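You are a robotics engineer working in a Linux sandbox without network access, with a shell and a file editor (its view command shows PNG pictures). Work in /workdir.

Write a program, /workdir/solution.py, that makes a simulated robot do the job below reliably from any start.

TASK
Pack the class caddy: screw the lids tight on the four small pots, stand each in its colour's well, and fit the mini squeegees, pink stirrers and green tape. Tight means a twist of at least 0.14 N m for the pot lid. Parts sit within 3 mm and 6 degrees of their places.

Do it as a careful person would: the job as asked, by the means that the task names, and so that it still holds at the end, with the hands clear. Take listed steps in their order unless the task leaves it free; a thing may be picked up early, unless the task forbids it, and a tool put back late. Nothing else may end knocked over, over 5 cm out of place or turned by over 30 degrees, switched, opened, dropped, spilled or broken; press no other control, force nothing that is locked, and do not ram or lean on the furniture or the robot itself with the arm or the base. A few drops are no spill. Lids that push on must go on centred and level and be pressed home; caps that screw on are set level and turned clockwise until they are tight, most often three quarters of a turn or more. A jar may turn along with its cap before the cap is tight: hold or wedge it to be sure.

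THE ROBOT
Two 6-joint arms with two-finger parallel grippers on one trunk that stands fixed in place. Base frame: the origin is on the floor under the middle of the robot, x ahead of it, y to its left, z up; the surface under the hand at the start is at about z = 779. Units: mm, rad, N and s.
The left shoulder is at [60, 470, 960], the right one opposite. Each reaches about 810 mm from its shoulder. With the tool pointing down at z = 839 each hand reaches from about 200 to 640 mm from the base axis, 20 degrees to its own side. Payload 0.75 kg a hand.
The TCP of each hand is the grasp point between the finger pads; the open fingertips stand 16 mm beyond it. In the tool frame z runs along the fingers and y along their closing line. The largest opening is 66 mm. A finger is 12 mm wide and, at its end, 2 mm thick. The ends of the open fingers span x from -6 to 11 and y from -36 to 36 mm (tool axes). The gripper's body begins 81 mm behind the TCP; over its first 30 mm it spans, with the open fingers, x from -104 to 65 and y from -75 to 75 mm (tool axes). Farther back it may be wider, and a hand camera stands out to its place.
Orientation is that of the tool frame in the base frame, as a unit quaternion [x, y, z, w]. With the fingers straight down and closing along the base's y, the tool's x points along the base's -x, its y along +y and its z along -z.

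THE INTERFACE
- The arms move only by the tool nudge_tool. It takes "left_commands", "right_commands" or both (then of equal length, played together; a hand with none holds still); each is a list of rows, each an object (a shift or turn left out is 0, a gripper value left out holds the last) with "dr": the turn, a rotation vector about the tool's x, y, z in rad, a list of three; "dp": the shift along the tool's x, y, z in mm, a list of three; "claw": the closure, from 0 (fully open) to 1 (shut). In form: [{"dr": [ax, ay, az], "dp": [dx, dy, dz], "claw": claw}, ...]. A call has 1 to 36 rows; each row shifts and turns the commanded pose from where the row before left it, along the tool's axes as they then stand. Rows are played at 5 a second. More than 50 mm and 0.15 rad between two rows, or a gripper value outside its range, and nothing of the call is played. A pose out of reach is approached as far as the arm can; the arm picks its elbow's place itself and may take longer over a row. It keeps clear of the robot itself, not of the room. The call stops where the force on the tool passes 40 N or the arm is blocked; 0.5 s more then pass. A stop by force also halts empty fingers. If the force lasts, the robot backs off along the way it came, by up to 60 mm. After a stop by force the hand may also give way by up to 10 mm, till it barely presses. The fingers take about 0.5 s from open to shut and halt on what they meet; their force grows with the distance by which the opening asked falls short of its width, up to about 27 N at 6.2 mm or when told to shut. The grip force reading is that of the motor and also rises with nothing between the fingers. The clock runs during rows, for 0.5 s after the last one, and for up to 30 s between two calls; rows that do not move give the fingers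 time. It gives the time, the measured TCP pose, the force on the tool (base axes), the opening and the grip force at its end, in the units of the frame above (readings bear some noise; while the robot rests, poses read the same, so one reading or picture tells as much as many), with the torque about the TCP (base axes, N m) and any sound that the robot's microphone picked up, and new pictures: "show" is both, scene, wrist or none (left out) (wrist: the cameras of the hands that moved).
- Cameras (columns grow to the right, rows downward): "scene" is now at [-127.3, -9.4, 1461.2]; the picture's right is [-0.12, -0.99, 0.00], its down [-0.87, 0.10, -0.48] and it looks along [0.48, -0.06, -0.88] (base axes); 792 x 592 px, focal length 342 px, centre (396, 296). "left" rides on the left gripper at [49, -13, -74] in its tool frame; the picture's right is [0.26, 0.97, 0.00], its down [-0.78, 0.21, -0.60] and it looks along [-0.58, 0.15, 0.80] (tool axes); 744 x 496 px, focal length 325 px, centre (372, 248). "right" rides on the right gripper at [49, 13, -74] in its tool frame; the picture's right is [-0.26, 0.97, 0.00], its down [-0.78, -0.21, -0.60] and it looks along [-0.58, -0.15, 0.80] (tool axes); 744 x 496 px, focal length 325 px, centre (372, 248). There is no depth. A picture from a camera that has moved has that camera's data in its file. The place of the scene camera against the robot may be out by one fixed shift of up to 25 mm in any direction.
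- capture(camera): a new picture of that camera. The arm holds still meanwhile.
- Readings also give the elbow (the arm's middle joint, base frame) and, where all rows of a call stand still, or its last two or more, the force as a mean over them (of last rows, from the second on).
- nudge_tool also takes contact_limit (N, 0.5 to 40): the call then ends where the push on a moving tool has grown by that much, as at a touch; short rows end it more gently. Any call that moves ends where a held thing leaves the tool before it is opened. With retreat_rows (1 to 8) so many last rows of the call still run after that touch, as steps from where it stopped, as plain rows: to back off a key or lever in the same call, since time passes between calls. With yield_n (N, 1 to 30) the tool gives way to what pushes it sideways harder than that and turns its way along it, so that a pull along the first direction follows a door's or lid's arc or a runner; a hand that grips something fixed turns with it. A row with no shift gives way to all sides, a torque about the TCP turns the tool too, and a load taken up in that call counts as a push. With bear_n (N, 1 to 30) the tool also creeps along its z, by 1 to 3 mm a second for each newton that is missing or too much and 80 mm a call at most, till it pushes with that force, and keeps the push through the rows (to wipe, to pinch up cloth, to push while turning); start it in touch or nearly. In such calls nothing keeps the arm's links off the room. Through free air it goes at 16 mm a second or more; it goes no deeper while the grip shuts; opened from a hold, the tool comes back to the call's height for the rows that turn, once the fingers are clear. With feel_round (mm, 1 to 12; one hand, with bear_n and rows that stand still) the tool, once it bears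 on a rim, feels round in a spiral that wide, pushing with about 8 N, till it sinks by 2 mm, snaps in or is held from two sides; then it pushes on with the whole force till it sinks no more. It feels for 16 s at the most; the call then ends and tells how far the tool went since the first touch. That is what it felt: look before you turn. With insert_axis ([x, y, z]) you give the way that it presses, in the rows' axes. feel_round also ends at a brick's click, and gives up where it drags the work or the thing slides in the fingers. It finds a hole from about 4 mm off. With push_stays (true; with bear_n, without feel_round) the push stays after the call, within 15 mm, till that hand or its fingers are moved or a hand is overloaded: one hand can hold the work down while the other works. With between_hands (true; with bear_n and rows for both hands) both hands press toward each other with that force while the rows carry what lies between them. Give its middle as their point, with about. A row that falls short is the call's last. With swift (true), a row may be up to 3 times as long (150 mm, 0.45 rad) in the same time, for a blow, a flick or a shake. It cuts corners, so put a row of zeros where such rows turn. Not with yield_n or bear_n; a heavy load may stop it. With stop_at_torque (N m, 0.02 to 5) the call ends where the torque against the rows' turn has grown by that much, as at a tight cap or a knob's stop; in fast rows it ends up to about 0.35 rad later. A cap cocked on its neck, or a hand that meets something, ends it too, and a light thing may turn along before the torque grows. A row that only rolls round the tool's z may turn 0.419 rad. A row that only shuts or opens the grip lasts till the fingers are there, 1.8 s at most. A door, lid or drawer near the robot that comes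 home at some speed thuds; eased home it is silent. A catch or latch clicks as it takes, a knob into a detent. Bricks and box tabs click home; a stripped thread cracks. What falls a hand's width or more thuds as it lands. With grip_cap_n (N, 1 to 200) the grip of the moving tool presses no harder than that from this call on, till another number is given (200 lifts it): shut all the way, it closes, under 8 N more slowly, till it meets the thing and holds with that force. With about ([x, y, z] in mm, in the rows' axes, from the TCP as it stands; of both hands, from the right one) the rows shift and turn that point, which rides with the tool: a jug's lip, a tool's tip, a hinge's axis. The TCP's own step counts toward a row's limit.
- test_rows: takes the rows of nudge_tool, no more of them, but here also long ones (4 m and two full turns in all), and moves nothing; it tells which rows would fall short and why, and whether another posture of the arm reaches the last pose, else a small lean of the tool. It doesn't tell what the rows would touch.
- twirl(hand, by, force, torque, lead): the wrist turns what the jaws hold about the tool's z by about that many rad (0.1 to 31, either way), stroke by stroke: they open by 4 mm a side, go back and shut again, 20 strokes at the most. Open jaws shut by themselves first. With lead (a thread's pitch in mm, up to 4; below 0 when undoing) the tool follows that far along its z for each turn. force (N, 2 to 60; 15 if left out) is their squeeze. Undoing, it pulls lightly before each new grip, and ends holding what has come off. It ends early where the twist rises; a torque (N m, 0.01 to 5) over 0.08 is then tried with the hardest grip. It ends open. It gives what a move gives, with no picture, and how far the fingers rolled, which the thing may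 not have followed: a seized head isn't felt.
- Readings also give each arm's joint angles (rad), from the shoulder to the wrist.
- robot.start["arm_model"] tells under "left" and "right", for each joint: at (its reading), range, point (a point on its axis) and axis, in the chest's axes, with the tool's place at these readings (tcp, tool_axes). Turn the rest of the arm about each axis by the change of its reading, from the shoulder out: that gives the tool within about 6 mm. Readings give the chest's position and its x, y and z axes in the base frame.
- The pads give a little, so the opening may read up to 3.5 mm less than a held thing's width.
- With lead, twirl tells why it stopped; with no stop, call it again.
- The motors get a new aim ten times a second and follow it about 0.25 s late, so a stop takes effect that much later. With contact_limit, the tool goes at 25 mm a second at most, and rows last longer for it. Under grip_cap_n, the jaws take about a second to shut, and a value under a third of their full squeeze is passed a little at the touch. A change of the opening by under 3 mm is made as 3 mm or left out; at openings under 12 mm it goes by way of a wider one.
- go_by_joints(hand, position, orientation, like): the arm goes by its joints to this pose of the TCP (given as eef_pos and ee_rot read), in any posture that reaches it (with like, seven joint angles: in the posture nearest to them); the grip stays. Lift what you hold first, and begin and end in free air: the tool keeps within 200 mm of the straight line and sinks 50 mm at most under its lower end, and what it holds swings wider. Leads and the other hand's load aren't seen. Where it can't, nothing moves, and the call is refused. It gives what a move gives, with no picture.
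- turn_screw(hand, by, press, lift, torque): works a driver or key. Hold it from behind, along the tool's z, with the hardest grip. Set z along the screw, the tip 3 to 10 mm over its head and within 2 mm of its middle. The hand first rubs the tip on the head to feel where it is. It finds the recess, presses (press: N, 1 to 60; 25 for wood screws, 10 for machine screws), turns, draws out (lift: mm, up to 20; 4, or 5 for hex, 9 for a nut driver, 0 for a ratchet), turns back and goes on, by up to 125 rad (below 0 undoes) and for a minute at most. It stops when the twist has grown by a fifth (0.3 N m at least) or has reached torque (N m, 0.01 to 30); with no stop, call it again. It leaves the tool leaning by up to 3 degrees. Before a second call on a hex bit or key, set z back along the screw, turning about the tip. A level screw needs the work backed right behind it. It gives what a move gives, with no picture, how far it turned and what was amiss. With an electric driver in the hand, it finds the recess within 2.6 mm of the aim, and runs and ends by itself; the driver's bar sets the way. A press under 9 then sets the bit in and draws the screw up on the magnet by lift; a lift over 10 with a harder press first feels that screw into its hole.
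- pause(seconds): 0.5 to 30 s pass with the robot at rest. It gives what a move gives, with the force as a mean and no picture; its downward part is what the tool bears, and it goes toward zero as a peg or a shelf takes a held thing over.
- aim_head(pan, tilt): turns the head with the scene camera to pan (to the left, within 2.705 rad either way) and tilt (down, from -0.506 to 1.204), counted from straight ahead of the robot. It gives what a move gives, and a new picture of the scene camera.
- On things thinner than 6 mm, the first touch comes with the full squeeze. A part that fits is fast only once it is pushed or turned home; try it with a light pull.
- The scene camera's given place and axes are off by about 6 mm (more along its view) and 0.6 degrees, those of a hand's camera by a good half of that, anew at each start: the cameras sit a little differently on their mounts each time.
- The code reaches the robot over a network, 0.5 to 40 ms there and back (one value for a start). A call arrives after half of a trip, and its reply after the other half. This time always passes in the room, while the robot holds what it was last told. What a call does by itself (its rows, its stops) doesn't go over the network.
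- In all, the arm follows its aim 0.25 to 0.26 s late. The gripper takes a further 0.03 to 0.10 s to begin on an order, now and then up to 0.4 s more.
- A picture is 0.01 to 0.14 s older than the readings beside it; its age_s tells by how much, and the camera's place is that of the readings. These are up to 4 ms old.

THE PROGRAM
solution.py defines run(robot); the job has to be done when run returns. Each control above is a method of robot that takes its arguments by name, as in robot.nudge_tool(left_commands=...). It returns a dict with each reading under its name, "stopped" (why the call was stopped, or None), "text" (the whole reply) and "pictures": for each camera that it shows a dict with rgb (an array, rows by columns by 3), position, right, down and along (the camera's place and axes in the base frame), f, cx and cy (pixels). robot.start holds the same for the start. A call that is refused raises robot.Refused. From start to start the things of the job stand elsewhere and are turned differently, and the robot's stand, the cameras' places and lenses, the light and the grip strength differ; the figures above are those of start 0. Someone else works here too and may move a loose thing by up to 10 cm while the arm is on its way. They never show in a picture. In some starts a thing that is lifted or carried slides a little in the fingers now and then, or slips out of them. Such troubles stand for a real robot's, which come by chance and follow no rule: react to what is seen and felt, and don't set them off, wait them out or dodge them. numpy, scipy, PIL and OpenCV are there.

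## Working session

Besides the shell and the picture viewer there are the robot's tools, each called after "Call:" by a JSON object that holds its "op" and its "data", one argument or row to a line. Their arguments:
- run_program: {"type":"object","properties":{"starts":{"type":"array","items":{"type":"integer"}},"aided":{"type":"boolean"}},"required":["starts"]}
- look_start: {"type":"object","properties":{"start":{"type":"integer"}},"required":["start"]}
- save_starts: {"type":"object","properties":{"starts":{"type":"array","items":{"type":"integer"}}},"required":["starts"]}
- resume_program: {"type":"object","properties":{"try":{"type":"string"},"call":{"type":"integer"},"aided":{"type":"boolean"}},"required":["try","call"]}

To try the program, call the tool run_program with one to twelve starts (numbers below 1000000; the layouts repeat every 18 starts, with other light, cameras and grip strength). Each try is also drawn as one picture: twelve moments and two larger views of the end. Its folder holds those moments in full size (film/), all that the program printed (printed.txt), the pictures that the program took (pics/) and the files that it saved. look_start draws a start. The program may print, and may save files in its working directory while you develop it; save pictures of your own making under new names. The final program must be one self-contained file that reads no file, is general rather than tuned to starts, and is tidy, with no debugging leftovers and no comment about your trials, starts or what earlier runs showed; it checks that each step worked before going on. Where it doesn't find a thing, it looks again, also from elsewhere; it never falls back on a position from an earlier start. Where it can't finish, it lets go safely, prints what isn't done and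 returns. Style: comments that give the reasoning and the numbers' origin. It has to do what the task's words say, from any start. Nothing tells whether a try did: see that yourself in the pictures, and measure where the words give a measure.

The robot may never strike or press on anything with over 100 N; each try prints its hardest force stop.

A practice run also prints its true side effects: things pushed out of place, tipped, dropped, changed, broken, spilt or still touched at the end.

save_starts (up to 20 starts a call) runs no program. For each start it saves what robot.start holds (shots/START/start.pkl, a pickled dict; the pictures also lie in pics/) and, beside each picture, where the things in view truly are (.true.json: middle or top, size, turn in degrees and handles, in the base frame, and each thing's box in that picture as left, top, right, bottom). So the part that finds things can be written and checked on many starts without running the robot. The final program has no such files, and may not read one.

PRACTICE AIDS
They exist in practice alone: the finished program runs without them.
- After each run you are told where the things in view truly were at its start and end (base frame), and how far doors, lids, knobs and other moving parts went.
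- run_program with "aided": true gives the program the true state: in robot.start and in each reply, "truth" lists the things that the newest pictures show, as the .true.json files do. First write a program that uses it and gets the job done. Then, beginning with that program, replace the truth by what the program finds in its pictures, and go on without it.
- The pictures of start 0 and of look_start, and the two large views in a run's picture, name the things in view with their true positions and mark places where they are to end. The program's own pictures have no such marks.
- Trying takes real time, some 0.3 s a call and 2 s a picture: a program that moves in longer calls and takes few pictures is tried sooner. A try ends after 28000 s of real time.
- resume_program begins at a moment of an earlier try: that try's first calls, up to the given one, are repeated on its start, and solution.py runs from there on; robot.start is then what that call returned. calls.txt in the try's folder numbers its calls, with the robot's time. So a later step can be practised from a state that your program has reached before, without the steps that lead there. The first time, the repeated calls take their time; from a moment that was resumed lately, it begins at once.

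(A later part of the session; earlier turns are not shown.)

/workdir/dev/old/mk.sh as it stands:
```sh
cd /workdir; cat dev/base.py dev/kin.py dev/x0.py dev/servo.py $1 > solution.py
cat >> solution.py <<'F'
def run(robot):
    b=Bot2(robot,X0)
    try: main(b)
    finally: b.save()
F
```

```bash
cd /workdir; ls dev dev/src dev/exp runs | head -100; cat dev/src/a_head.py dev/src/b_kin.py
```

```text
dev:
exp
load.py
mk.sh
mont.py
old
src
wrap.py

dev/exp:
aim.py
collect.py

dev/src:
a_head.py
b_kin.py
c_arm.py
d_shapes.py
e_view.py
g_world.py
h_calib.py

runs:
002_start1
003_start0
004_start0
005_start0
006_start0
007_start0
008_start0
009_start0
010_start0
011_start0
012_start0
013_start0
014_start0
016_start0
017_start1
017_start2
017_start3
017_start8
018_start0
019_start0
020_start104
020_start105
020_start106
020_start107
020_start108
020_start109
020_start110
"""Pack the class caddy with two arms.

Lengths are in mm and angles in rad. A pose is a 4 x 4 matrix; arrays of poses broadcast.
"""
import itertools

import cv2
import numpy as np
from scipy.optimize import least_squares
from scipy.spatial import Delaunay
from scipy.spatial.transform import Rotation


class Setback(Exception):
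    """A step did not work out; looking again and trying anew may help."""


# ---------------------------------------------------------------------------------------------
# Poses
# ---------------------------------------------------------------------------------------------

X, Y, Z = 0, 1, 2


def shift(x=0.0, y=0.0, z=0.0):
    xyz = np.stack(np.broadcast_arrays(x, y, z), -1)
    pose = np.tile(np.eye(4), xyz.shape[:-1] + (1, 1))
    pose[..., :3, 3] = xyz
    return pose


def turn(axis, angle):
    i, j = (axis + 1) % 3, (axis + 2) % 3
    pose = np.tile(np.eye(4), np.shape(angle) + (1, 1))
    pose[..., i, i] = pose[..., j, j] = np.cos(angle)
    pose[..., j, i], pose[..., i, j] = np.sin(angle), -np.sin(angle)
    return pose


def frame(position, axes):
    pose = np.eye(4)
    pose[:3, :3], pose[:3, 3] = axes, position
    return pose


def step_pose(step):
    """The pose for a step of six numbers: a shift and a rotation vector."""
    return frame(step[:3], cv2.Rodrigues(np.array(step[3:], float))[0])


def step_between(start, end):
    """The step, in the axes of start, that leads from one pose to the other."""
    pose = inverse(start) @ end
    return np.concatenate([pose[..., :3, 3], Rotation.from_matrix(pose[..., :3, :3]).as_rotvec()], -1)


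def inverse(pose):
    return np.linalg.inv(pose)


def origin(pose):
    return pose[..., :3, 3]


def carry(pose, points):
    """Points (n x 3) given in the frame of the pose(s), seen from the outer frame."""
    return points @ np.swapaxes(pose[..., :3, :3], -1, -2) + pose[..., None, :3, 3]


def yaw_of(pose):
    return np.arctan2(pose[..., Y, X], pose[..., X, X])


def tilt_of(pose):
    return np.arccos(np.clip(pose[..., Z, Z], -1, 1))


def length(vectors):
    return np.linalg.norm(vectors, axis=-1)


def unit(vectors):
    return vectors / np.maximum(length(vectors), 1e-9)[..., None]


def apart(a, b):
    """Distance between two poses along the table."""
    return length(origin(a)[..., :2] - origin(b)[..., :2])


DOWN = turn(Y, np.pi)  # the tool with its fingers straight down


# ---------------------------------------------------------------------------------------------
# Kinematics
# ---------------------------------------------------------------------------------------------

# Links as robot.start["arm_model"] gives them; the upper arm is cranked by 59.55 mm.
CRANK, UPPER_ARM, FOREARM, HAND = 59.55, 300.0, 300.0, 199.7
UPPER_SPAN, CRANK_ANGLE = np.hypot(CRANK, UPPER_ARM), np.arctan2(CRANK, UPPER_ARM)
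WAIST, SHOULDER, ELBOW, SWIVEL, WRIST, ROLL = range(6)
# The joints' ranges, less a margin. The elbow stays 0.28 rad and the wrist 0.2 rad short of
# straight: there the robot, which is sent poses and not angles, could choose another posture.
JOINT_MIN = np.array([-2.9, -1.7, CRANK_ANGLE + 0.28, -2.9, 0.2, -3.0])
JOINT_MAX = np.array([2.9, 1.18, 3.0, 2.9, 2.15, 3.0])
# How far a real arm is expected to differ from its model, after the task's figures: the place
# (3) and tilt (2) of its stand, its joints' zeros (6), its camera's place (3) and turn (3).
ERROR_SPREAD = np.array([8, 8, 12] + [0.01] * 2 + [0.05] * 6 + [2.5, 2.5, 6] + [0.005] * 3)


def tool_reading(reply, side):
    return frame(reply[side + "_eef_pos"], Rotation.from_quat(reply[side + "_ee_rot"]).as_matrix())


def camera_reading(picture):
    axes = np.transpose([picture["right"], picture["down"], picture["along"]])
    return frame(picture["position"], Rotation.from_matrix(axes).as_matrix())


class Chain:
    """One arm's geometry, both as the robot believes it and as calibrated."""

    def __init__(self, side, start):
        model = start["arm_model"][side]
        self.side = side
        self.shoulder = np.round(np.add(start["chest position"], model["point"][1]))
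        handed = np.sign(model["axis"][0][Z])  # the left arm counts its turning joints the other way
        self.signs = np.array([handed, 1, 1, handed, 1, handed])
        self.given_mount = inverse(tool_reading(start, side)) @ camera_reading(start["pictures"][side])
        self.set_errors(np.zeros(len(ERROR_SPREAD)))

    def set_errors(self, errors):
        self.errors = errors
        self.stand = step_pose(np.r_[self.shoulder + errors[:3], errors[3:5], 0])
        self.zeros = errors[5:11]
        self.mount = self.given_mount @ step_pose(errors[11:])

    @staticmethod
    def links(q):
        """Frames of the elbow and of the tool, from the shoulder."""
        q = np.moveaxis(q, -1, 0)
        elbow = turn(Z, q[WAIST]) @ turn(Y, q[SHOULDER]) @ shift(CRANK, 0, UPPER_ARM) @ turn(Y, q[ELBOW])
        wrist = elbow @ shift(z=FOREARM) @ turn(Z, q[SWIVEL]) @ turn(Y, q[WRIST])
        return elbow, wrist @ turn(Z, q[ROLL]) @ shift(z=HAND)

    def believed(self, q):
        return shift(*self.shoulder) @ self.links(q)[1]

    def elbow(self, q):
        return self.stand @ self.links(q + self.zeros)[0]

    def tool(self, q):
        return self.stand @ self.links(q + self.zeros)[1]

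    def camera(self, q):
        return self.tool(q) @ self.mount

    def jacobian(self, q):
        """The tool's step, in its own axes, for each rad of each joint (6 x 6)."""
        return step_between(self.believed(q), self.believed(q + 1e-5 * np.eye(6))).T / 1e-5

    def read(self, reply):
        """Joint angles from a reply. They come rounded to 1 mrad, which is 0.6 mm at the tool,
        so they are blended with the pose reading; each weighs by the inverse of its rounding."""
        q = np.delete(reply[self.side + "_joint angles"], 2) * self.signs
        weights = np.array([10, 10, 10, 1500, 1500, 1500])
        rows = np.vstack([self.jacobian(q) * weights[:, None], 3000 * np.eye(6)])
        misfit = step_between(self.believed(q), tool_reading(reply, self.side)) * weights
        return q + np.linalg.lstsq(rows, np.r_[misfit, np.zeros(6)], rcond=None)[0]

    def solve(self, pose, pull_in=False):
        """Joint readings that put the real tool at the pose(s); NaN where there are none.
        With pull_in, a pose that is too far out is brought in level toward the shoulder."""
        pose = inverse(self.stand) @ pose
        wrist = origin(pose) - HAND * pose[..., :3, Z]
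        out, up = length(wrist[..., :2]), wrist[..., Z]
        straight, bent = UPPER_SPAN ** 2 + FOREARM ** 2, 2 * UPPER_SPAN * FOREARM
        if pull_in:
            reach = straight + bent * np.cos(JOINT_MIN[ELBOW] - CRANK_ANGLE + self.zeros[ELBOW] + 0.05)
            out = np.minimum(out, np.sqrt(np.maximum(reach - up ** 2, 1.0)))
        bend = np.arccos(np.clip((out ** 2 + up ** 2 - straight) / bent, -1, 1))
        rise = np.arctan2(out, up) - np.arctan2(FOREARM * np.sin(bend), UPPER_SPAN + FOREARM * np.cos(bend))
        waist = np.arctan2(wrist[..., Y], wrist[..., X])
        rest = turn(Y, -rise - bend) @ turn(Z, -waist) @ pose
        q = np.stack([waist, rise - CRANK_ANGLE, bend + CRANK_ANGLE,
                      np.arctan2(rest[..., Y, Z], rest[..., X, Z]), tilt_of(rest),
                      np.arctan2(rest[..., Z, Y], -rest[..., Z, X])], -1) - self.zeros
        return np.where(np.all((q >= JOINT_MIN) & (q <= JOINT_MAX), -1, keepdims=True), q, np.nan)


def reached(q):
    return ~np.isnan(q[..., 0])
```

```bash
cd /workdir; cat dev/src/c_arm.py dev/src/d_shapes.py
```

```text
# ---------------------------------------------------------------------------------------------
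# Driving an arm
# ---------------------------------------------------------------------------------------------

OPEN = 66.0
ROW_SHIFT, ROW_TURN, ROW_ROLL, CALL_ROWS = 45.0, 0.14, 0.4, 36  # just inside nudge_tool's limits
# A joint stops short of its aim by friction and weight. So the aim must lead it by this much when
# its angle falls (first row) or rises; the shoulder needs more for each rad that it leans out.
LEAD = np.array([[-3, -15, -7, -3, -6, -3], [3, 8, 7, 3, 2, 3]]) / 1000
LEAD_PER_LEAN = np.array([[0, -17, 0, 0, 0, 0], [0, -6, 0, 0, 0, 0]]) / 1000
MOST_TRIM = np.array([6, 16, 20, 15, 15, 15]) / 1000  # a joint that lacks more is being held back
STIFFNESS = np.array([150, 230, 230, 60, 100, 10])  # N m per rad of lead, from the torque readings


class Halted(Setback):
    """The robot ended a move by itself."""


class Arm(Chain):
    """Moves in joint space, since that is where friction and the arm's errors are simple."""

    def __init__(self, robot, side):
        super().__init__(side, robot.start)
        self.robot = robot
        self.trim = np.zeros((2, 6))  # what is learnt on the spot, on top of LEAD
        self.load = None  # the thing in the fingers
        self.take_in(robot.start)
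        self.aim_from_here()

    def take_in(self, reply):
        self.reply = reply
        self.q = self.read(reply)
        self.width = reply[self.side + "_width"]

    def aim_from_here(self):
        self.aim, self.aim_q = tool_reading(self.reply, self.side), self.q.copy()

    @property
    def pose(self):
        return self.tool(self.q)

    def play(self, rows, **options):
        for first in range(0, len(rows), CALL_ROWS):
            commands = {self.side + "_commands": rows[first:first + CALL_ROWS]}
            self.take_in(self.robot.nudge_tool(**commands, **options))
            if self.reply["stopped"]:
                self.aim_from_here()  # as the robot does after a stop
                raise Halted(self.reply["stopped"])

    def send(self, aims, pace=1.0):
        """Lead the motors' aim through these joint angles."""
        rows = []
        for aim_q in aims:
            only_roll = np.abs(aim_q - self.aim_q)[:ROLL].max() < 1e-9
            limits = pace * np.array([ROW_SHIFT, ROW_ROLL if only_roll else ROW_TURN])
            for count in itertools.count(1):
                poses = self.believed(np.linspace(self.aim_q, aim_q, count + 1))
                if np.all(length(step_between(poses[:-1], poses[1:]).reshape(-1, 2, 3)) <= limits):
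                    break
            for pose in poses[1:]:
                # The robot rounds each row; doing so here keeps both counts of the aim the same.
                step = step_between(self.aim, pose)
                rows.append({"dp": step[:3].round(1).tolist(), "dr": step[3:].round(4).tolist()})
                self.aim = self.aim @ step_pose(rows[-1]["dp"] + rows[-1]["dr"])
            self.aim_q = aim_q
        self.play(rows + [{}] * (len(rows) > 2))  # after a longer move the arm needs a row to come to rest

    def follow(self, path, pace=1.0, learn=True):
        """Take the joints along a path, each aim leading its joint in the way that it is going.
        In free air, what a joint then lacks trims its lead: by half, as half of it is chance."""
        start, at, lead = self.q, self.q, self.aim_q - self.q
        way, aims = np.zeros(6), []
        for q in path:
            moves = np.abs(q - at) > 0.0007  # half a motor's count
            way, at = np.where(moves, np.sign(q - at), way), np.where(moves, q, at)
            falling, rising = LEAD + LEAD_PER_LEAN * q[SHOULDER] + self.trim
            lead = np.where(moves, np.where(way > 0, rising, falling), lead)
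            aims.append(at + lead)
        self.send(aims, pace)
        for joint in np.flatnonzero(way) if learn else ():
            if len(path) > 1 or (self.q - start)[joint] * way[joint] > -0.001:
                self.trim[int(way[joint] > 0), joint] += 0.5 * (at - self.q)[joint]
        self.trim = np.clip(self.trim, -MOST_TRIM, MOST_TRIM)

    def slide(self, pose, pace=0.4, learn=True):
        """Move the tool along a straight line."""
        start = self.pose
        step = step_between(start, pose)
        count = int(max(length(step[:3]) / (pace * ROW_SHIFT), length(step[3:]) / (pace * ROW_TURN)) * 1.1) + 1
        path = self.solve(np.array([start @ step_pose(step * (i + 1) / count) for i in range(count)]))
        if not reached(path).all():
            raise Setback(f"the {self.side} arm does not reach there")
        self.follow(path, learn=learn)

    def settle(self, pose, within, point=(0, 0, 0), tries=6):
        """Go to a pose nearby and correct until a point of the tool is that close to its place."""
        for _ in range(tries):
            miss = step_between(pose @ shift(*point), self.pose @ shift(*point))
            if length(miss[:3]) < within and length(miss[3:]) < 0.02 * within + 0.004:
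                break
            self.slide(pose)

    def grip(self, width):
        self.play([{"claw": float(np.clip(1 - width / OPEN, 0, 1))}, {}])


# ---------------------------------------------------------------------------------------------
# The things, as measured in close pictures
# ---------------------------------------------------------------------------------------------

TABLE = 779.0
COLOURS = ("red", "yellow", "white", "blue")

# The caddy's frame lies in the middle of its top, x from the red well to the blue, y to the back.
CADDY_SIZE = np.array([250.0, 125.0, 22.0])
WELLS = {colour: (x, -28.0) for colour, x in zip(COLOURS, (-90.0, -30.0, 30.0, 90.0))}
RING_RADIUS = 28.0  # outer edge of the painted ring round a well
SLOTS = {"squeegee": [(-95.0, 38.0), (-45.0, 38.0)], "stirrer": [(68.0, 38.0), (103.0, 38.0)]}
SLOT_SIZE = {"squeegee": (37.0, 5.7), "stirrer": (8.7, 4.7)}
PEG, PEG_RADIUS, PEG_HEIGHT = (15.0, 38.0), 12.0, 20.0
HOLE_DEPTH = 18.0

# The drying block's frame is in the middle of its top too, x from the squeegees to the stirrers.
BLOCK_SIZE = np.array([104.0, 90.0, 29.0])
BLOCK_SLOTS = {"squeegee": [(-24.0, -25.0), (-24.0, 25.0)], "stirrer": [(33.0, -25.0), (33.0, 25.0)]}
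BLOCK_DEPTH = 24.0


def circle(radius, z, count=48):
    angles = np.linspace(0, 2 * np.pi, count, endpoint=False)
    return np.stack([radius * np.cos(angles), radius * np.sin(angles), np.full(count, z)], 1)


def drum(radius, low, high):
    return np.vstack([circle(radius, low), circle(radius, high)])


def slab(thickness, *levels):
    """A flat convex part from its (width, height) at several levels."""
    return np.array([[x * width / 2, y * thickness / 2, z] for width, z in levels
                     for x in (-1, 1) for y in (-1, 1)])


class Box:
    """An obstacle: a box whose upright edges may be rounded, up to a cylinder."""

    def __init__(self, pose, low, high, rounded=False):
        self.into = inverse(pose @ shift(*np.add(low, high) / 2))
        self.half = np.subtract(high, low) / 2
        self.radius = min(self.half[:2]) if rounded else 0.0

    def distance(self, points):
        beyond = np.abs(points @ self.into[:3, :3].T + self.into[:3, 3]) - self.half
        x, y, z = beyond[..., X] + self.radius, beyond[..., Y] + self.radius, beyond[..., Z]
        side = np.hypot(np.maximum(x, 0), np.maximum(y, 0)) + np.minimum(np.maximum(x, y), 0) - self.radius
        return np.hypot(np.maximum(side, 0), np.maximum(z, 0)) + np.minimum(np.maximum(side, z), 0)


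class Shape:
    """A thing's form as convex parts, given upright from its foot. Its own frame is at the
    height where it is gripped, and x is the way across which it is gripped."""

    def __init__(self, parts, grip_height, is_round):
        self.parts = [part - [0, 0, grip_height] for part in parts]
        self.points = np.vstack(self.parts)
        self.grip_height, self.is_round = grip_height, is_round
        self.width = 2 * self.points[:, X].max()
        self.radius = length(self.points).max()

    def boxes(self, pose):
        return [Box(pose, part.min(0), part.max(0), self.is_round) for part in self.parts]

    def foot(self, pose):
        """Height of the lowest point."""
        return carry(pose, self.points)[..., Z].min(-1)

    def resting(self, attitude, level=TABLE):
        """The attitude (a turn), set down on a surface."""
        return shift(z=level - self.foot(attitude)) @ attitude


LID = Shape([drum(23, 0, 12)], 6, True)
OPEN_POT = Shape([drum(22, 0, 26), drum(20.5, 26, 36)], 17, True)
SHUT_POT = Shape([drum(22, 0, 26), drum(23, 27, 39)], 33, True)
TAPE = Shape([drum(20.5, 0, 15)], 7.5, True)
SQUEEGEE = Shape([slab(4.5, (35.5, 0), (35.5, 38)), slab(9, (36, 38), (36, 52))], 45, False)
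STIRRER = Shape([slab(4, (6.5, 0), (8, 1), (8, 53)),
                 slab(4, (8, 52), (16, 60), (16, 77), (14, 81), (9, 84), (3, 85))], 69, False)
```

```bash
cd /workdir; cat dev/src/e_view.py
```

```text
# ---------------------------------------------------------------------------------------------
# Pictures
# ---------------------------------------------------------------------------------------------

def finger_wedges(width):
    """Hulls of the two fingers as their camera sees them, in the tool frame."""
    sections = [((-3, 10), 2.5, 16.5), ((-13, 31), 24, -55)]  # span in x, thickness, z
    return [np.array([[x, side * (width / 2 + y), z] for span, thickness, z in sections
                      for x in span for y in (0, thickness)]) for side in (-1, 1)]


class View:
    """A picture with the pose of its camera, and a mask of what is hidden in it."""

    def __init__(self, picture, camera):
        self.rgb = picture["rgb"]
        self.colour = cv2.GaussianBlur(self.rgb.astype(np.float32), (0, 0), 0.6)
        self.focal = picture["f"]
        self.centre = np.array([picture["cx"], picture["cy"]]) - 0.5  # pixels count from their middles
        self.hidden = np.zeros(self.rgb.shape[:2], np.uint8)
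        self.camera = camera

    def project(self, points, pose=np.eye(4)):
        seen = carry(inverse(self.camera) @ pose, points)
        return seen[..., :2] / np.maximum(seen[..., 2:], 1.0) * self.focal + self.centre

    def at_height(self, pixels, z):
        rays = np.insert((pixels - self.centre) / self.focal, 2, 1.0, -1) @ self.camera[:3, :3].T
        return origin(self.camera) + rays * (z - self.camera[Z, 3]) / np.minimum(rays[..., 2:], -1e-3)

    def hull(self, points, pose=np.eye(4)):
        return cv2.convexHull(np.clip(self.project(points, pose), -4000, 4000).round().astype(np.int32))

    def hide(self, points, pose, margin=3):
        hull = self.hull(points, pose)
        cv2.fillConvexPoly(self.hidden, hull, 1)
        cv2.polylines(self.hidden, [hull], True, 1, 2 * margin)

    def shows(self, pixels):
        rows, columns = self.hidden.shape
        inside = np.all((pixels > 3) & (pixels < [columns - 4, rows - 4]), -1)
        return inside & (sample(self.hidden, pixels, cv2.INTER_NEAREST) == 0)


def hand_view(arm, picture):
    view = View(picture, arm.camera(arm.q))
    for wedge in finger_wedges(arm.width):
        view.hide(wedge, arm.pose)
    view.hidden[int(0.8 * len(view.hidden)):] = 1  # the fingers' roots fill the lowest fifth
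    return view


def sample(image, pixels, method=cv2.INTER_LINEAR):
    grid = pixels.astype(np.float32).reshape(-1, pixels.shape[-2], 2)
    values = cv2.remap(image, grid, None, method, borderMode=cv2.BORDER_REPLICATE)
    return values.reshape(pixels.shape[:-1] + image.shape[2:])


def strongest_step(view, pixels, normals, span, contrast):
    """Search across an outline for the edge: where it is, to a part of a pixel, and how strong.
    contrast rates the colour steps (inside less outside) along each line of search."""
    offsets = np.arange(-span - 1, span + 1.01, 0.5)
    profile = sample(view.colour, pixels[:, None] + offsets[:, None] * normals[:, None])
    score = contrast(profile[:, :-2] - profile[:, 2:])
    best, each = np.argmax(score[:, 1:-1], 1) + 1, np.arange(len(pixels))
    before, peak, after = score[each, best - 1], score[each, best], score[each, best + 1]
    offset = offsets[best + 1] + 0.25 * (before - after) / np.minimum(before - 2 * peak + after, -1e-6)
    is_peak = (peak >= before) & (peak >= after)
    return pixels + np.where(is_peak, offset, 0)[:, None] * normals, np.where(is_peak, peak, 0)


class Fit:
    """A model's pose, fitted to edges in a view. find_edges(pose, span) gives the model's points
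    in view, the edges found for them, the normals there and the weights (0: no edge). spread says
    how far the pose may differ from the guess, as a step in the guess's axes."""

    def __init__(self, view, guess, spread, find_edges, spans, start=None):
        pose = guess if start is None else start
        prior = np.diag(1 / np.square(spread))
        self.support, self.count, self.information = 0.0, 0, np.zeros((6, 6))
        nudges = np.array([step_pose(step) for step in 1e-4 * np.eye(6)])
        for span in spans:
            points, edges, normals, weights = find_edges(pose, span)
            if np.count_nonzero(weights) < 8:
                self.support, self.count = 0.0, 0
                break
            for _ in range(4):
                misfit = np.sum((view.project(points, pose) - edges) * normals, -1)
                slope = (np.sum((view.project(points, pose @ nudges) - edges) * normals, -1) - misfit).T / 1e-4
                # Cauchy weights shed edges that belong to something else.
                trust = weights / (1 + (misfit / (0.25 * span)) ** 2) / max(0.25 * span, 1.0) ** 2
                self.information = slope.T @ (trust[:, None] * slope)
                pull = slope.T @ (trust * misfit) + prior @ step_between(guess, pose)
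                pose = pose @ step_pose(-np.linalg.solve(self.information + prior, pull))
            self.count = np.count_nonzero((weights > 0) & (np.abs(misfit) < 1.0))
            self.support = self.count / len(points)
        self.pose = pose


# ---------------------------------------------------------------------------------------------
# Seeing the caddy
# ---------------------------------------------------------------------------------------------

# The way that red, green and blue change from the wood to each painted ring, and to a dark slot.
RING_STEPS = unit(np.array([[-0.15, -0.9, -0.3], [0.3, 0.55, 0.1], [0.3, 0.6, 1.1], [-0.3, 0.3, 1.1]]))
SLOT_STEP = unit(np.array([-1.0, -1.0, -0.8]))


def caddy_marks():
    """Points along the edges on the caddy's top, with outward normals and colour steps.
    The top's own outline is wood against wood, so it has no step (zero)."""
    marks = []
    for (x, y), step in zip(WELLS.values(), RING_STEPS):
        marks += [(RING_RADIUS * normal + [x, y, 0], normal, step) for normal in circle(1, 0)]
    oblongs = [(centre, SLOT_SIZE[kind], SLOT_STEP) for kind in SLOTS for centre in SLOTS[kind]]
    for centre, size, step in oblongs + [((0, 0), CADDY_SIZE, np.zeros(3))]:
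        for along, side in itertools.product((X, Y), (-1, 1)):
            normal, half = side * np.eye(3)[1 - along], size[along] / 2 - 1.2  # keep off the corners
            middle = np.r_[centre, 0] + normal * size[1 - along] / 2
            marks += [(middle + offset * np.eye(3)[along], normal, step)
                      for offset in np.linspace(-half, half, int(2 * np.sqrt(size[along])))]
    return [np.array(column) for column in zip(*marks)]


MARKS, MARK_NORMALS, MARK_STEPS = caddy_marks()
PAINTED = MARK_STEPS.any(1)


def best_caddy_pose(view, poses):
    """Of many poses, the one at which the rings and slots stand out most from the wood."""
    tone = cv2.GaussianBlur(np.log(view.colour + 12), (0, 0), 1.2)
    scores = []
    for batch in np.array_split(poses, len(poses) // 500 + 1):
        inner, outer = (view.project((MARKS + side * 2.2 * MARK_NORMALS)[PAINTED], batch) for side in (-1, 1))
        steps = np.sum((sample(tone, inner) - sample(tone, outer)) * MARK_STEPS[PAINTED], -1)
        scores.append(np.sum(np.clip(steps, -0.4, 0.4) * view.shows(inner), -1))
    return poses[np.argmax(np.concatenate(scores))]


def fit_caddy(view, guess, spread, start=None, spans=(8, 6, 4, 3, 2, 2), weights=np.ones(len(MARKS))):
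    def find_edges(pose, span):
        pixels = view.project(MARKS, pose)
        along = unit(view.project(MARKS + 0.1 * np.cross(MARK_NORMALS, [0, 0, 1]), pose) - pixels)
        normals = np.stack([along[:, 1], -along[:, 0]], 1)
        use = view.shows(pixels) & (PAINTED | (span <= 3))  # the outline is easily confused from afar
        if not use.any():
            return MARKS[use], pixels[use], normals[use], weights[use]
        edges, strength = strongest_step(
            view, pixels[use], normals[use], span,
            lambda steps: np.where(PAINTED[use, None], np.sum(steps * MARK_STEPS[use, None], -1), length(steps)))
        return MARKS[use], edges, normals[use], weights[use] * (strength > 6)  # 6 is above the grain

    return Fit(view, guess, np.array(spread, float), find_edges, spans, start)
```

```bash
cd /workdir; cat dev/src/g_world.py dev/src/h_calib.py
```

```text
# ---------------------------------------------------------------------------------------------
# What stands where, and ways through it
# ---------------------------------------------------------------------------------------------

# The hand behind the fingers, in the tool frame (the task's figures, split up as the pictures
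# show it): the fingers' rail, the cameras on either side of it, the motor and the wrist.
HAND_BOXES = [((-30, -75, -111), (42, 75, -81)), ((-104, -23, -138), (-30, 23, -94)),
              ((36, -35, -115), (66, 35, -74)), ((-35, -35, -215), (35, 35, -111))]
FINGERTIP = 16.0
FURNITURE = [Box(np.eye(4), (-500, -1500, 0), (1500, 1500, TABLE)),
             Box(np.eye(4), (-500, -1500, 0), (165, 1500, 836))]  # the robot's own platform
PARKED = np.array([0.2, -0.15, 1.7, 0.0, 1.6, 0.0])  # high and aside, out of the head camera's sight
PASSING_GAP = 18.0  # a fast arm strays by about a centimetre


def balls_filling(low, high, radius, margin):
    """Balls (x, y, z, radius) on a grid that fill a box."""
    low, high = np.asarray(low, float), np.asarray(high, float)
    radius = min(radius, np.min(high - low) / 2)
    axes = [np.linspace(a + radius, b - radius, int((b - a - 2 * radius) / (1.6 * radius) + 1.9))
            for a, b in zip(low, high)]
    return np.array([[*centre, radius + margin] for centre in itertools.product(*axes)])


BODY_BALLS = np.vstack([balls_filling(low, high, 35, 6) for low, high in HAND_BOXES])


def hand_balls(width):
    """The hand as balls. The fingers are wedges; their margin grows toward the wrist."""
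    balls = [BODY_BALLS]
    for back, side in itertools.product((1.5, 6, 12, 20, 30, 42, 56, 72), (-1, 1)):
        half = 1 + 0.16 * back
        count = 4 if back < 25 else 3
        balls.append([[x, side * (width / 2 + half), FINGERTIP - back, half + 0.07 * back]
                      for x in np.linspace(-6 - 0.1 * back + half, 10.5 + 0.29 * back - half, count)])
    return np.vstack(balls)


def gaps(poses, balls, boxes):
    """The least gap between the balls and each box (last axis), at each pose of the balls' frame."""
    centres = carry(poses, balls[:, :3])
    return np.stack([np.min(box.distance(centres) - balls[:, 3], -1) for box in boxes], -1)


class Thing:
    def __init__(self, kind, shape, colour=None):
        self.kind, self.shape, self.colour = kind, shape, colour
        self.name = f"{colour} {kind}" if colour else kind
        self.pose = None  # None: not found
        self.grasp = None  # while it is held, its pose in the tool frame
        self.seat = None  # once it is packed, its pose in the caddy's frame


class World:
    def __init__(self, arms):
        self.arms = arms
        self.caddy = self.block = None
        self.pots = [Thing("pot", OPEN_POT, colour) for colour in COLOURS]
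        self.lids = [Thing("lid", LID) for _ in COLOURS]
        self.squeegees = [Thing("squeegee", SQUEEGEE) for _ in SLOTS["squeegee"]]
        self.stirrers = [Thing("stirrer", STIRRER) for _ in SLOTS["stirrer"]]
        self.tape = Thing("tape", TAPE)

    @property
    def things(self):
        return self.pots + self.lids + self.squeegees + self.stirrers + [self.tape]

    def standing(self, but=()):
        """The things that are known to be on the table or in a holder."""
        return [thing for thing in self.things if thing.pose is not None and thing.grasp is None and thing not in but]

    def set_caddy(self, pose):
        self.caddy = flat(pose, TABLE + CADDY_SIZE[Z])
        for thing in self.things:
            if thing.seat is not None:
                thing.pose = self.caddy @ thing.seat

    def holders(self):
        boxes = [Box(pose, size * [-0.5, -0.5, -1], size * [0.5, 0.5, 0])
                 for pose, size in ((self.caddy, CADDY_SIZE), (self.block, BLOCK_SIZE)) if pose is not None]
        return boxes + [Box(self.caddy @ shift(*PEG), (-PEG_RADIUS, -PEG_RADIUS, 0),
                            (PEG_RADIUS, PEG_RADIUS, PEG_HEIGHT), rounded=True)]

    def obstacles(self, but=()):
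        return FURNITURE + self.holders() + [box for thing in self.standing(but) for box in thing.shape.boxes(thing.pose)]

    def other(self, arm):
        return self.arms[arm is self.arms[0]]

    @staticmethod
    def arm_boxes(arm, q):
        tool, finger = arm.tool(q), arm.width / 2
        return ([Box(tool, low, high) for low, high in HAND_BOXES]
                + [Box(tool, (-14, -finger - 26, -81), (34, finger + 26, -25)),
                   Box(tool, (-10, -finger - 15, -25), (22, finger + 15, FINGERTIP)),
                   Box(arm.elbow(q), (-40, -40, -40), (40, 40, FOREARM + 40), rounded=True)])

    def travel(self, arm, goal, extra=()):
        """Take an arm to these joint angles by the lowest way that passes everything. Going
        straight in joint space keeps it within its ranges; low, a thing that slips out falls least."""
        balls, other = hand_balls(arm.width), self.other(arm)
        if arm.load:
            for part in arm.load.shape.parts:
                filling = balls_filling(part.min(0), part.max(0), 12, 1)
                balls = np.vstack([balls, np.c_[carry(arm.load.grasp, filling[:, :3]), filling[:, 3]]])
        boxes = self.obstacles() + self.arm_boxes(other, other.q) + list(extra)
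        ends = arm.tool(np.array([arm.q, goal]))
        heights = origin(ends)[:, Z]
        ways = [np.array([arm.q, goal])]
        for rise in (0, 15, 30, 50, 75, 105, 140, 180):
            raised = arm.solve(shift(z=heights.max() + rise - heights) @ ends, pull_in=True)
            ways += [np.array([arm.q, *raised, goal])] if reached(raised).all() else []
        best, best_lack = None, np.inf
        for way in ways:
            path = np.vstack([np.linspace(a, b, int(np.abs(b - a).max() / 0.025) + 2) for a, b in zip(way, way[1:])])
            poses = arm.tool(path)
            gap = gaps(poses, balls, boxes)
            run = np.r_[0, np.cumsum(length(np.diff(origin(poses), axis=0)))][:, None]
            # Near its ends the way may be as close to something as the ends themselves are.
            needed = np.minimum(np.minimum(gap[0] + 0.3 * run, gap[-1] + 0.3 * (run[-1] - run)) - 2, PASSING_GAP)
            lack = np.max(needed - gap)
            if lack < best_lack and np.all(gap > np.minimum(needed, 4)):
                best, best_lack = way, lack
            if best_lack <= 0:
                break
        if best is None:
            raise Setback(f"the {arm.side} arm has no free way")
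        # The arm trails its aim and would cut the corners, so each leg is a move of its own.
        arm.trim *= 0.5  # much of it held for the old posture only
        for before, q in zip(best, best[1:]):
            if np.abs(q - before).max() > 0.001:
                arm.follow([q], pace=0.7 if arm.load else 1.0, learn=False)

    def park(self, arm):
        goal = PARKED * [-np.sign(arm.shoulder[Y]), 1, 1, 1, 1, 1]
        if np.abs(arm.q - goal).max() > 0.1:
            self.travel(arm, goal)


def flat(pose, z):
    """A pose laid level at a given height."""
    return shift(*origin(pose)[:2], z) @ turn(Z, yaw_of(pose))


# ---------------------------------------------------------------------------------------------
# Calibration
# ---------------------------------------------------------------------------------------------

class Calibration:
    """The arms' readings are out by up to 25 mm and 8 degrees, but in the same way all through a
    job. Each hand looks at the caddy from several postures, and the errors of both arms are
    fitted together with the caddy's place, so that all these looks agree."""

    LOOKS = 8  # six numbers each, for an arm's 17 unknowns
    CADDY_SPREAD = np.array([15, 15, 0.04])  # the head camera's doubt in x, y and yaw
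    LOOK_FLOOR = np.array([0.25, 0.25, 0.25, 0.002, 0.002, 0.0015])  # no look is trusted beyond this
    HEADROOM = Box(np.eye(4), (0, -1500, 0), (1500, 1500, TABLE + 115))  # stirrers stand 90 mm high

    def __init__(self, world):
        self.world, self.first_caddy = world, world.caddy
        self.looks = {arm: [] for arm in world.arms}
        self.unknowns = np.zeros(2 * len(ERROR_SPREAD) + 3)  # each in units of its spread
        self.covariance = np.eye(len(self.unknowns))
        self.random = np.random.default_rng(0)

    def adopt(self, unknowns):
        for arm, errors in zip(self.world.arms, unknowns[:-3].reshape(2, -1)):
            arm.set_errors(errors * ERROR_SPREAD)
        x, y, yaw = unknowns[-3:] * self.CADDY_SPREAD
        self.world.caddy = self.first_caddy @ shift(x, y) @ turn(Z, yaw)

    def expected(self, arm, q):
        return inverse(arm.camera(q)) @ self.world.caddy

    def slopes(self, arm, q):
        """How the caddy, as seen from these postures, changes with each unknown."""
        before, columns = self.expected(arm, q), []
        for change in 1e-3 * np.eye(len(self.unknowns)):
            self.adopt(self.unknowns + change)
            columns.append(step_between(before, self.expected(arm, q)) / 1e-3)
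        self.adopt(self.unknowns)
        return np.stack(columns, -1)

    def misfits(self, unknowns):
        self.adopt(unknowns)
        rows = [unknowns]
        for arm, looks in self.looks.items():
            if looks:
                q, seen, weights = map(np.array, zip(*looks))
                rows.append((weights @ step_between(seen, self.expected(arm, q))[..., None]).ravel())
        return np.concatenate(rows)

    def postures(self, arm):
        """Postures from which the rings show above the fingers, well clear of everything."""
        count = 1500
        draw = lambda low, high: self.random.uniform(low, high, count)
        target = carry(self.world.caddy, np.stack([draw(-50, 50), draw(-30, 0), np.zeros(count)], 1))
        heading = np.arctan2(*(target - arm.shoulder)[:, [Y, X]].T) + draw(-1.2, 1.2)
        tool = turn(Z, heading) @ turn(Y, -draw(-0.3, 0.9)) @ DOWN @ turn(Z, draw(-2.8, 2.8))
        sight = unit(np.array([0, -0.4, 1])) * draw(190, 290)[:, None]  # the picture's upper middle
        tool[:, :3, 3] = target - carry(tool @ arm.mount, sight[:, None])[:, 0]
        q = arm.solve(tool)
        other = self.world.other(arm)
        boxes = [self.HEADROOM] + self.world.arm_boxes(other, other.q)
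        clear = gaps(tool, hand_balls(OPEN), boxes).min(-1) > 10
        return q[reached(q) & clear & (np.abs(q[:, SWIVEL]) < 1.4) & (q[:, WRIST] > 0.4)]

    def look(self, arm):
        view = hand_view(arm, arm.robot.capture(camera=arm.side)["pictures"][arm.side])
        slope = self.slopes(arm, arm.q)
        doubt = slope @ self.covariance @ slope.T + np.diag(np.square(4 * self.LOOK_FLOOR))
        steps = self.random.multivariate_normal(np.zeros(6), 2 * doubt, 15000)
        tries = shift(*steps[:, :3].T) @ turn(X, steps[:, 3]) @ turn(Y, steps[:, 4]) @ turn(Z, steps[:, 5])
        start = best_caddy_pose(view, self.world.caddy @ tries)
        fit = fit_caddy(view, self.world.caddy, [40, 40, 40, 0.2, 0.2, 0.2], start)
        if fit.support < 0.6 or fit.count < 100:
            return False
        doubt = np.linalg.inv(fit.information) + np.diag(np.square(self.LOOK_FLOOR))
        self.looks[arm].append((arm.q, inverse(view.camera) @ fit.pose, np.linalg.inv(np.linalg.cholesky(doubt))))
        solution = least_squares(self.misfits, self.unknowns, loss="soft_l1", f_scale=2, max_nfev=12)
        self.unknowns, self.covariance = solution.x, np.linalg.inv(solution.jac.T @ solution.jac)
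        self.adopt(self.unknowns)
        return True

    def run(self):
        for arm in self.world.arms:
            postures = self.postures(arm)
            for _ in range(2 * self.LOOKS):
                if len(self.looks[arm]) == self.LOOKS or not len(postures):
                    break
                # The next posture is the one with most to tell, for the way that it takes.
                slopes = self.slopes(arm, postures) / self.LOOK_FLOOR[:, None]
                gain = np.linalg.slogdet(np.eye(6) + slopes @ self.covariance @ np.swapaxes(slopes, 1, 2))[1]
                best = np.argmax(gain - 0.3 * np.abs(postures - arm.q).max(1))
                self.world.travel(arm, postures[best], [self.HEADROOM])
                postures = np.delete(postures, best, 0)
                self.look(arm)
            self.world.park(arm)
            if len(self.looks[arm]) < self.LOOKS - 2:
                raise Setback(f"the {arm.side} hand could not make out the caddy")
        if np.sqrt(np.mean(np.square(self.misfits(self.unknowns)))) > 3:
            raise Setback("the looks at the caddy disagree; it may have been moved")
```

```bash
cd /workdir; cat dev/wrap.py dev/load.py dev/mk.sh dev/exp/collect.py
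```

```text
# ===== development only =====
import pickle, time as _time, traceback
np.set_printoptions(precision=2, suppress=True, linewidth=200)
class Spy:
    def __init__(s,robot):
        s._r=robot; s.log=[]; s.start=robot.start; s.Refused=robot.Refused; s.world=None; s.notes=[]; s.last=robot.start
        s._add('start',{},robot.start)
    def _add(s,name,args,r):
        d={k:v for k,v in r.items() if k not in('pictures','text')}
        d['pictures']={c:{**{k:v for k,v in p.items() if k!='rgb'},'jpg':cv2.imencode('.png',p['rgb'],[cv2.IMWRITE_PNG_COMPRESSION,1])[1]} for c,p in r.get('pictures',{}).items()}
        d['more']=[l for l in r.get('text','').split('\n') if not l.startswith(('left_','right_','chest','head pan','time:','left joints','right joints'))]
        d['name']=name; d['args']={k:(len(v) if k.endswith('commands') else v) for k,v in args.items()}
        w=s.world
        if w is not None:
            d['arms']={a.side:dict(q=a.q.copy(),aim_q=a.aim_q.copy(),errors=a.errors.copy(),width=a.width,trim=a.trim.copy()) for a in w.arms}
            if d['pictures']: d['world']=dict(caddy=w.caddy,block=w.block,things=[(t.kind,t.colour,t.shape is SHUT_POT,t.pose,t.grasp,t.seat) for t in w.things])
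        d['stack']=[f.name for f in traceback.extract_stack()[:-2] if f.name not in('<module>','call')][-7:]
        s.log.append(d)
        if 'time' in r: s.last=r
        if r.get('stopped'): print('   !! call',len(s.log)-1,r['stopped'][:150])
        for l in d['more']:
            if 'thud' in l or 'crack' in l or 'sound' in l or 'click' in l: print('   !! call',len(s.log)-1,l[:150])
    def __getattr__(s,name):
        def call(**k):
            r=getattr(s._r,name)(**k); s._add(name,k,r); return r
        return call
SPY=None
_winit=World.__init__
def _w(self,arms): _winit(self,arms); SPY.world=self
World.__init__=_w
def truth(name,r=None): return [t for t in (r or SPY.last).get('truth',[]) if name in t['name']]
def say(*a): print('[%d %.0f]'%(len(SPY.log)-1,SPY.last['time']),*a)
_run=globals().get('run')
def run(robot):
    global SPY
    SPY=Spy(robot); t=_time.process_time()
    try: (globals().get('main') or _run)(SPY)
    finally:
        pickle.dump(SPY.log,open('log.pkl','wb')); say('end; cpu %.0f'%(_time.process_time()-t),'pictures',sum(len(d['pictures']) for d in SPY.log))
def fill_from_truth(w,T):
    P=lambda t,z:shift(t['centre'][0],t['centre'][1],z)@turn(Z,np.radians(t['yaw']))
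    for kind,L in(('pot lid',w.lids),('squeegee',w.squeegees),('stirrer',w.stirrers),('tape',[w.tape])):
        for x,t in zip(L,[t for t in T if kind in t['name']]): x.pose=P(t,t['centre'][2]-t['size'][2]/2+x.shape.grip_height)
    for x in w.pots:
        for t in T:
            if x.colour+' paste' in t['name']: x.pose=P(t,TABLE+17)
    for t in T:
        if 'block' in t['name']: w.block=P(t,808)
import glob,pickle,sys,time,json,os
for _f in sorted(glob.glob('/workdir/dev/src/*.py')): exec(compile(open(_f).read(),_f,'exec'))
np.set_printoptions(precision=2,suppress=True,linewidth=200)
def montage(T,cols,name='/tmp/ov.png',sc=1):
    T=[cv2.resize(t,None,fx=sc,fy=sc,interpolation=cv2.INTER_AREA if sc<1 else cv2.INTER_CUBIC) if sc!=1 else t for t in T]
    h,w=max(t.shape[0] for t in T),max(t.shape[1] for t in T)
    T=[cv2.copyMakeBorder(t,0,h-t.shape[0],0,w-t.shape[1],0) for t in T]
    while len(T)%cols: T.append(T[0]*0)
    cv2.imwrite(name,np.vstack([np.hstack(T[i:i+cols]) for i in range(0,len(T),cols)])[...,::-1])
def loadlog(run):
    if not run.startswith('/'): run=sorted(glob.glob('/workdir/runs/'+run))[0]
    return pickle.load(open(run+'/log.pkl','rb'))
def pic(r,c=None):
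    p=dict(r['pictures'][c or next(iter(r['pictures']))]);p['rgb']=cv2.imdecode(p['jpg'],1);return p
class FakeRobot:
    def __init__(s,start): s.start=start
def arm_at(log,i,side,errors_from=-1):
    a=Arm(FakeRobot(log[0]),side);j=i
    while 'left_eef_pos' not in log[j]: j-=1
    a.take_in(log[j]);a.set_errors(log[errors_from]['arms'][side]['errors']);return a
cd /workdir; cat dev/src/*.py dev/wrap.py "$@" > solution.py; python3 -c "import solution"
def main(robot):
    arms=[Arm(robot,s) for s in('left','right')];w=World(arms)
    c=truth('caddy')[0];w.set_caddy(shift(*c['centre'])@turn(Z,np.radians(c['yaw']))@shift(6,-5)@turn(Z,0.02))
    for a in arms: w.park(a)
    r=robot.aim_head(pan=0.0,tilt=0.95);T=r['truth']
    cal=Calibration(w);cal.run();fill_from_truth(w,T)
    m=cal.misfits(cal.unknowns)[37:].reshape(-1,6)
    say('rms',np.sqrt((m**2).mean(0)),'looks',[len(v) for v in cal.looks.values()])
    rng=np.random.default_rng(int(abs(c['centre'][0]*7+c['centre'][1])))
    for a in arms:
        for t in w.things:
            p=origin(t.pose)
            if (p[1]>0)!=(a.side=='left'): continue
            flatpart=not t.shape.is_round
            hd=yaw_of(t.pose)+np.pi/2 if flatpart else np.arctan2(p[1]-a.shoulder[1],p[0]-60)
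            for lean in np.radians([0,15,30,45,60])+(0.5*rng.integers(2) if flatpart else 0):
                fl=rng.integers(2) if flatpart else 0
                P=shift(*p)@turn(Z,hd)@turn(Y,-lean)@DOWN@turn(Z,np.pi*fl+(0 if flatpart or lean>0 else rng.uniform(-2,2)))@shift(-1,0,-60)
                q=a.solve(P)
                if reached(q) and gaps(P,hand_balls(66),w.obstacles()).min()>8:
                    w.travel(a,q);robot.capture(camera=a.side);SPY.log[-1]['target']=(t.kind,t.colour,t.pose);break
        w.park(a)
```

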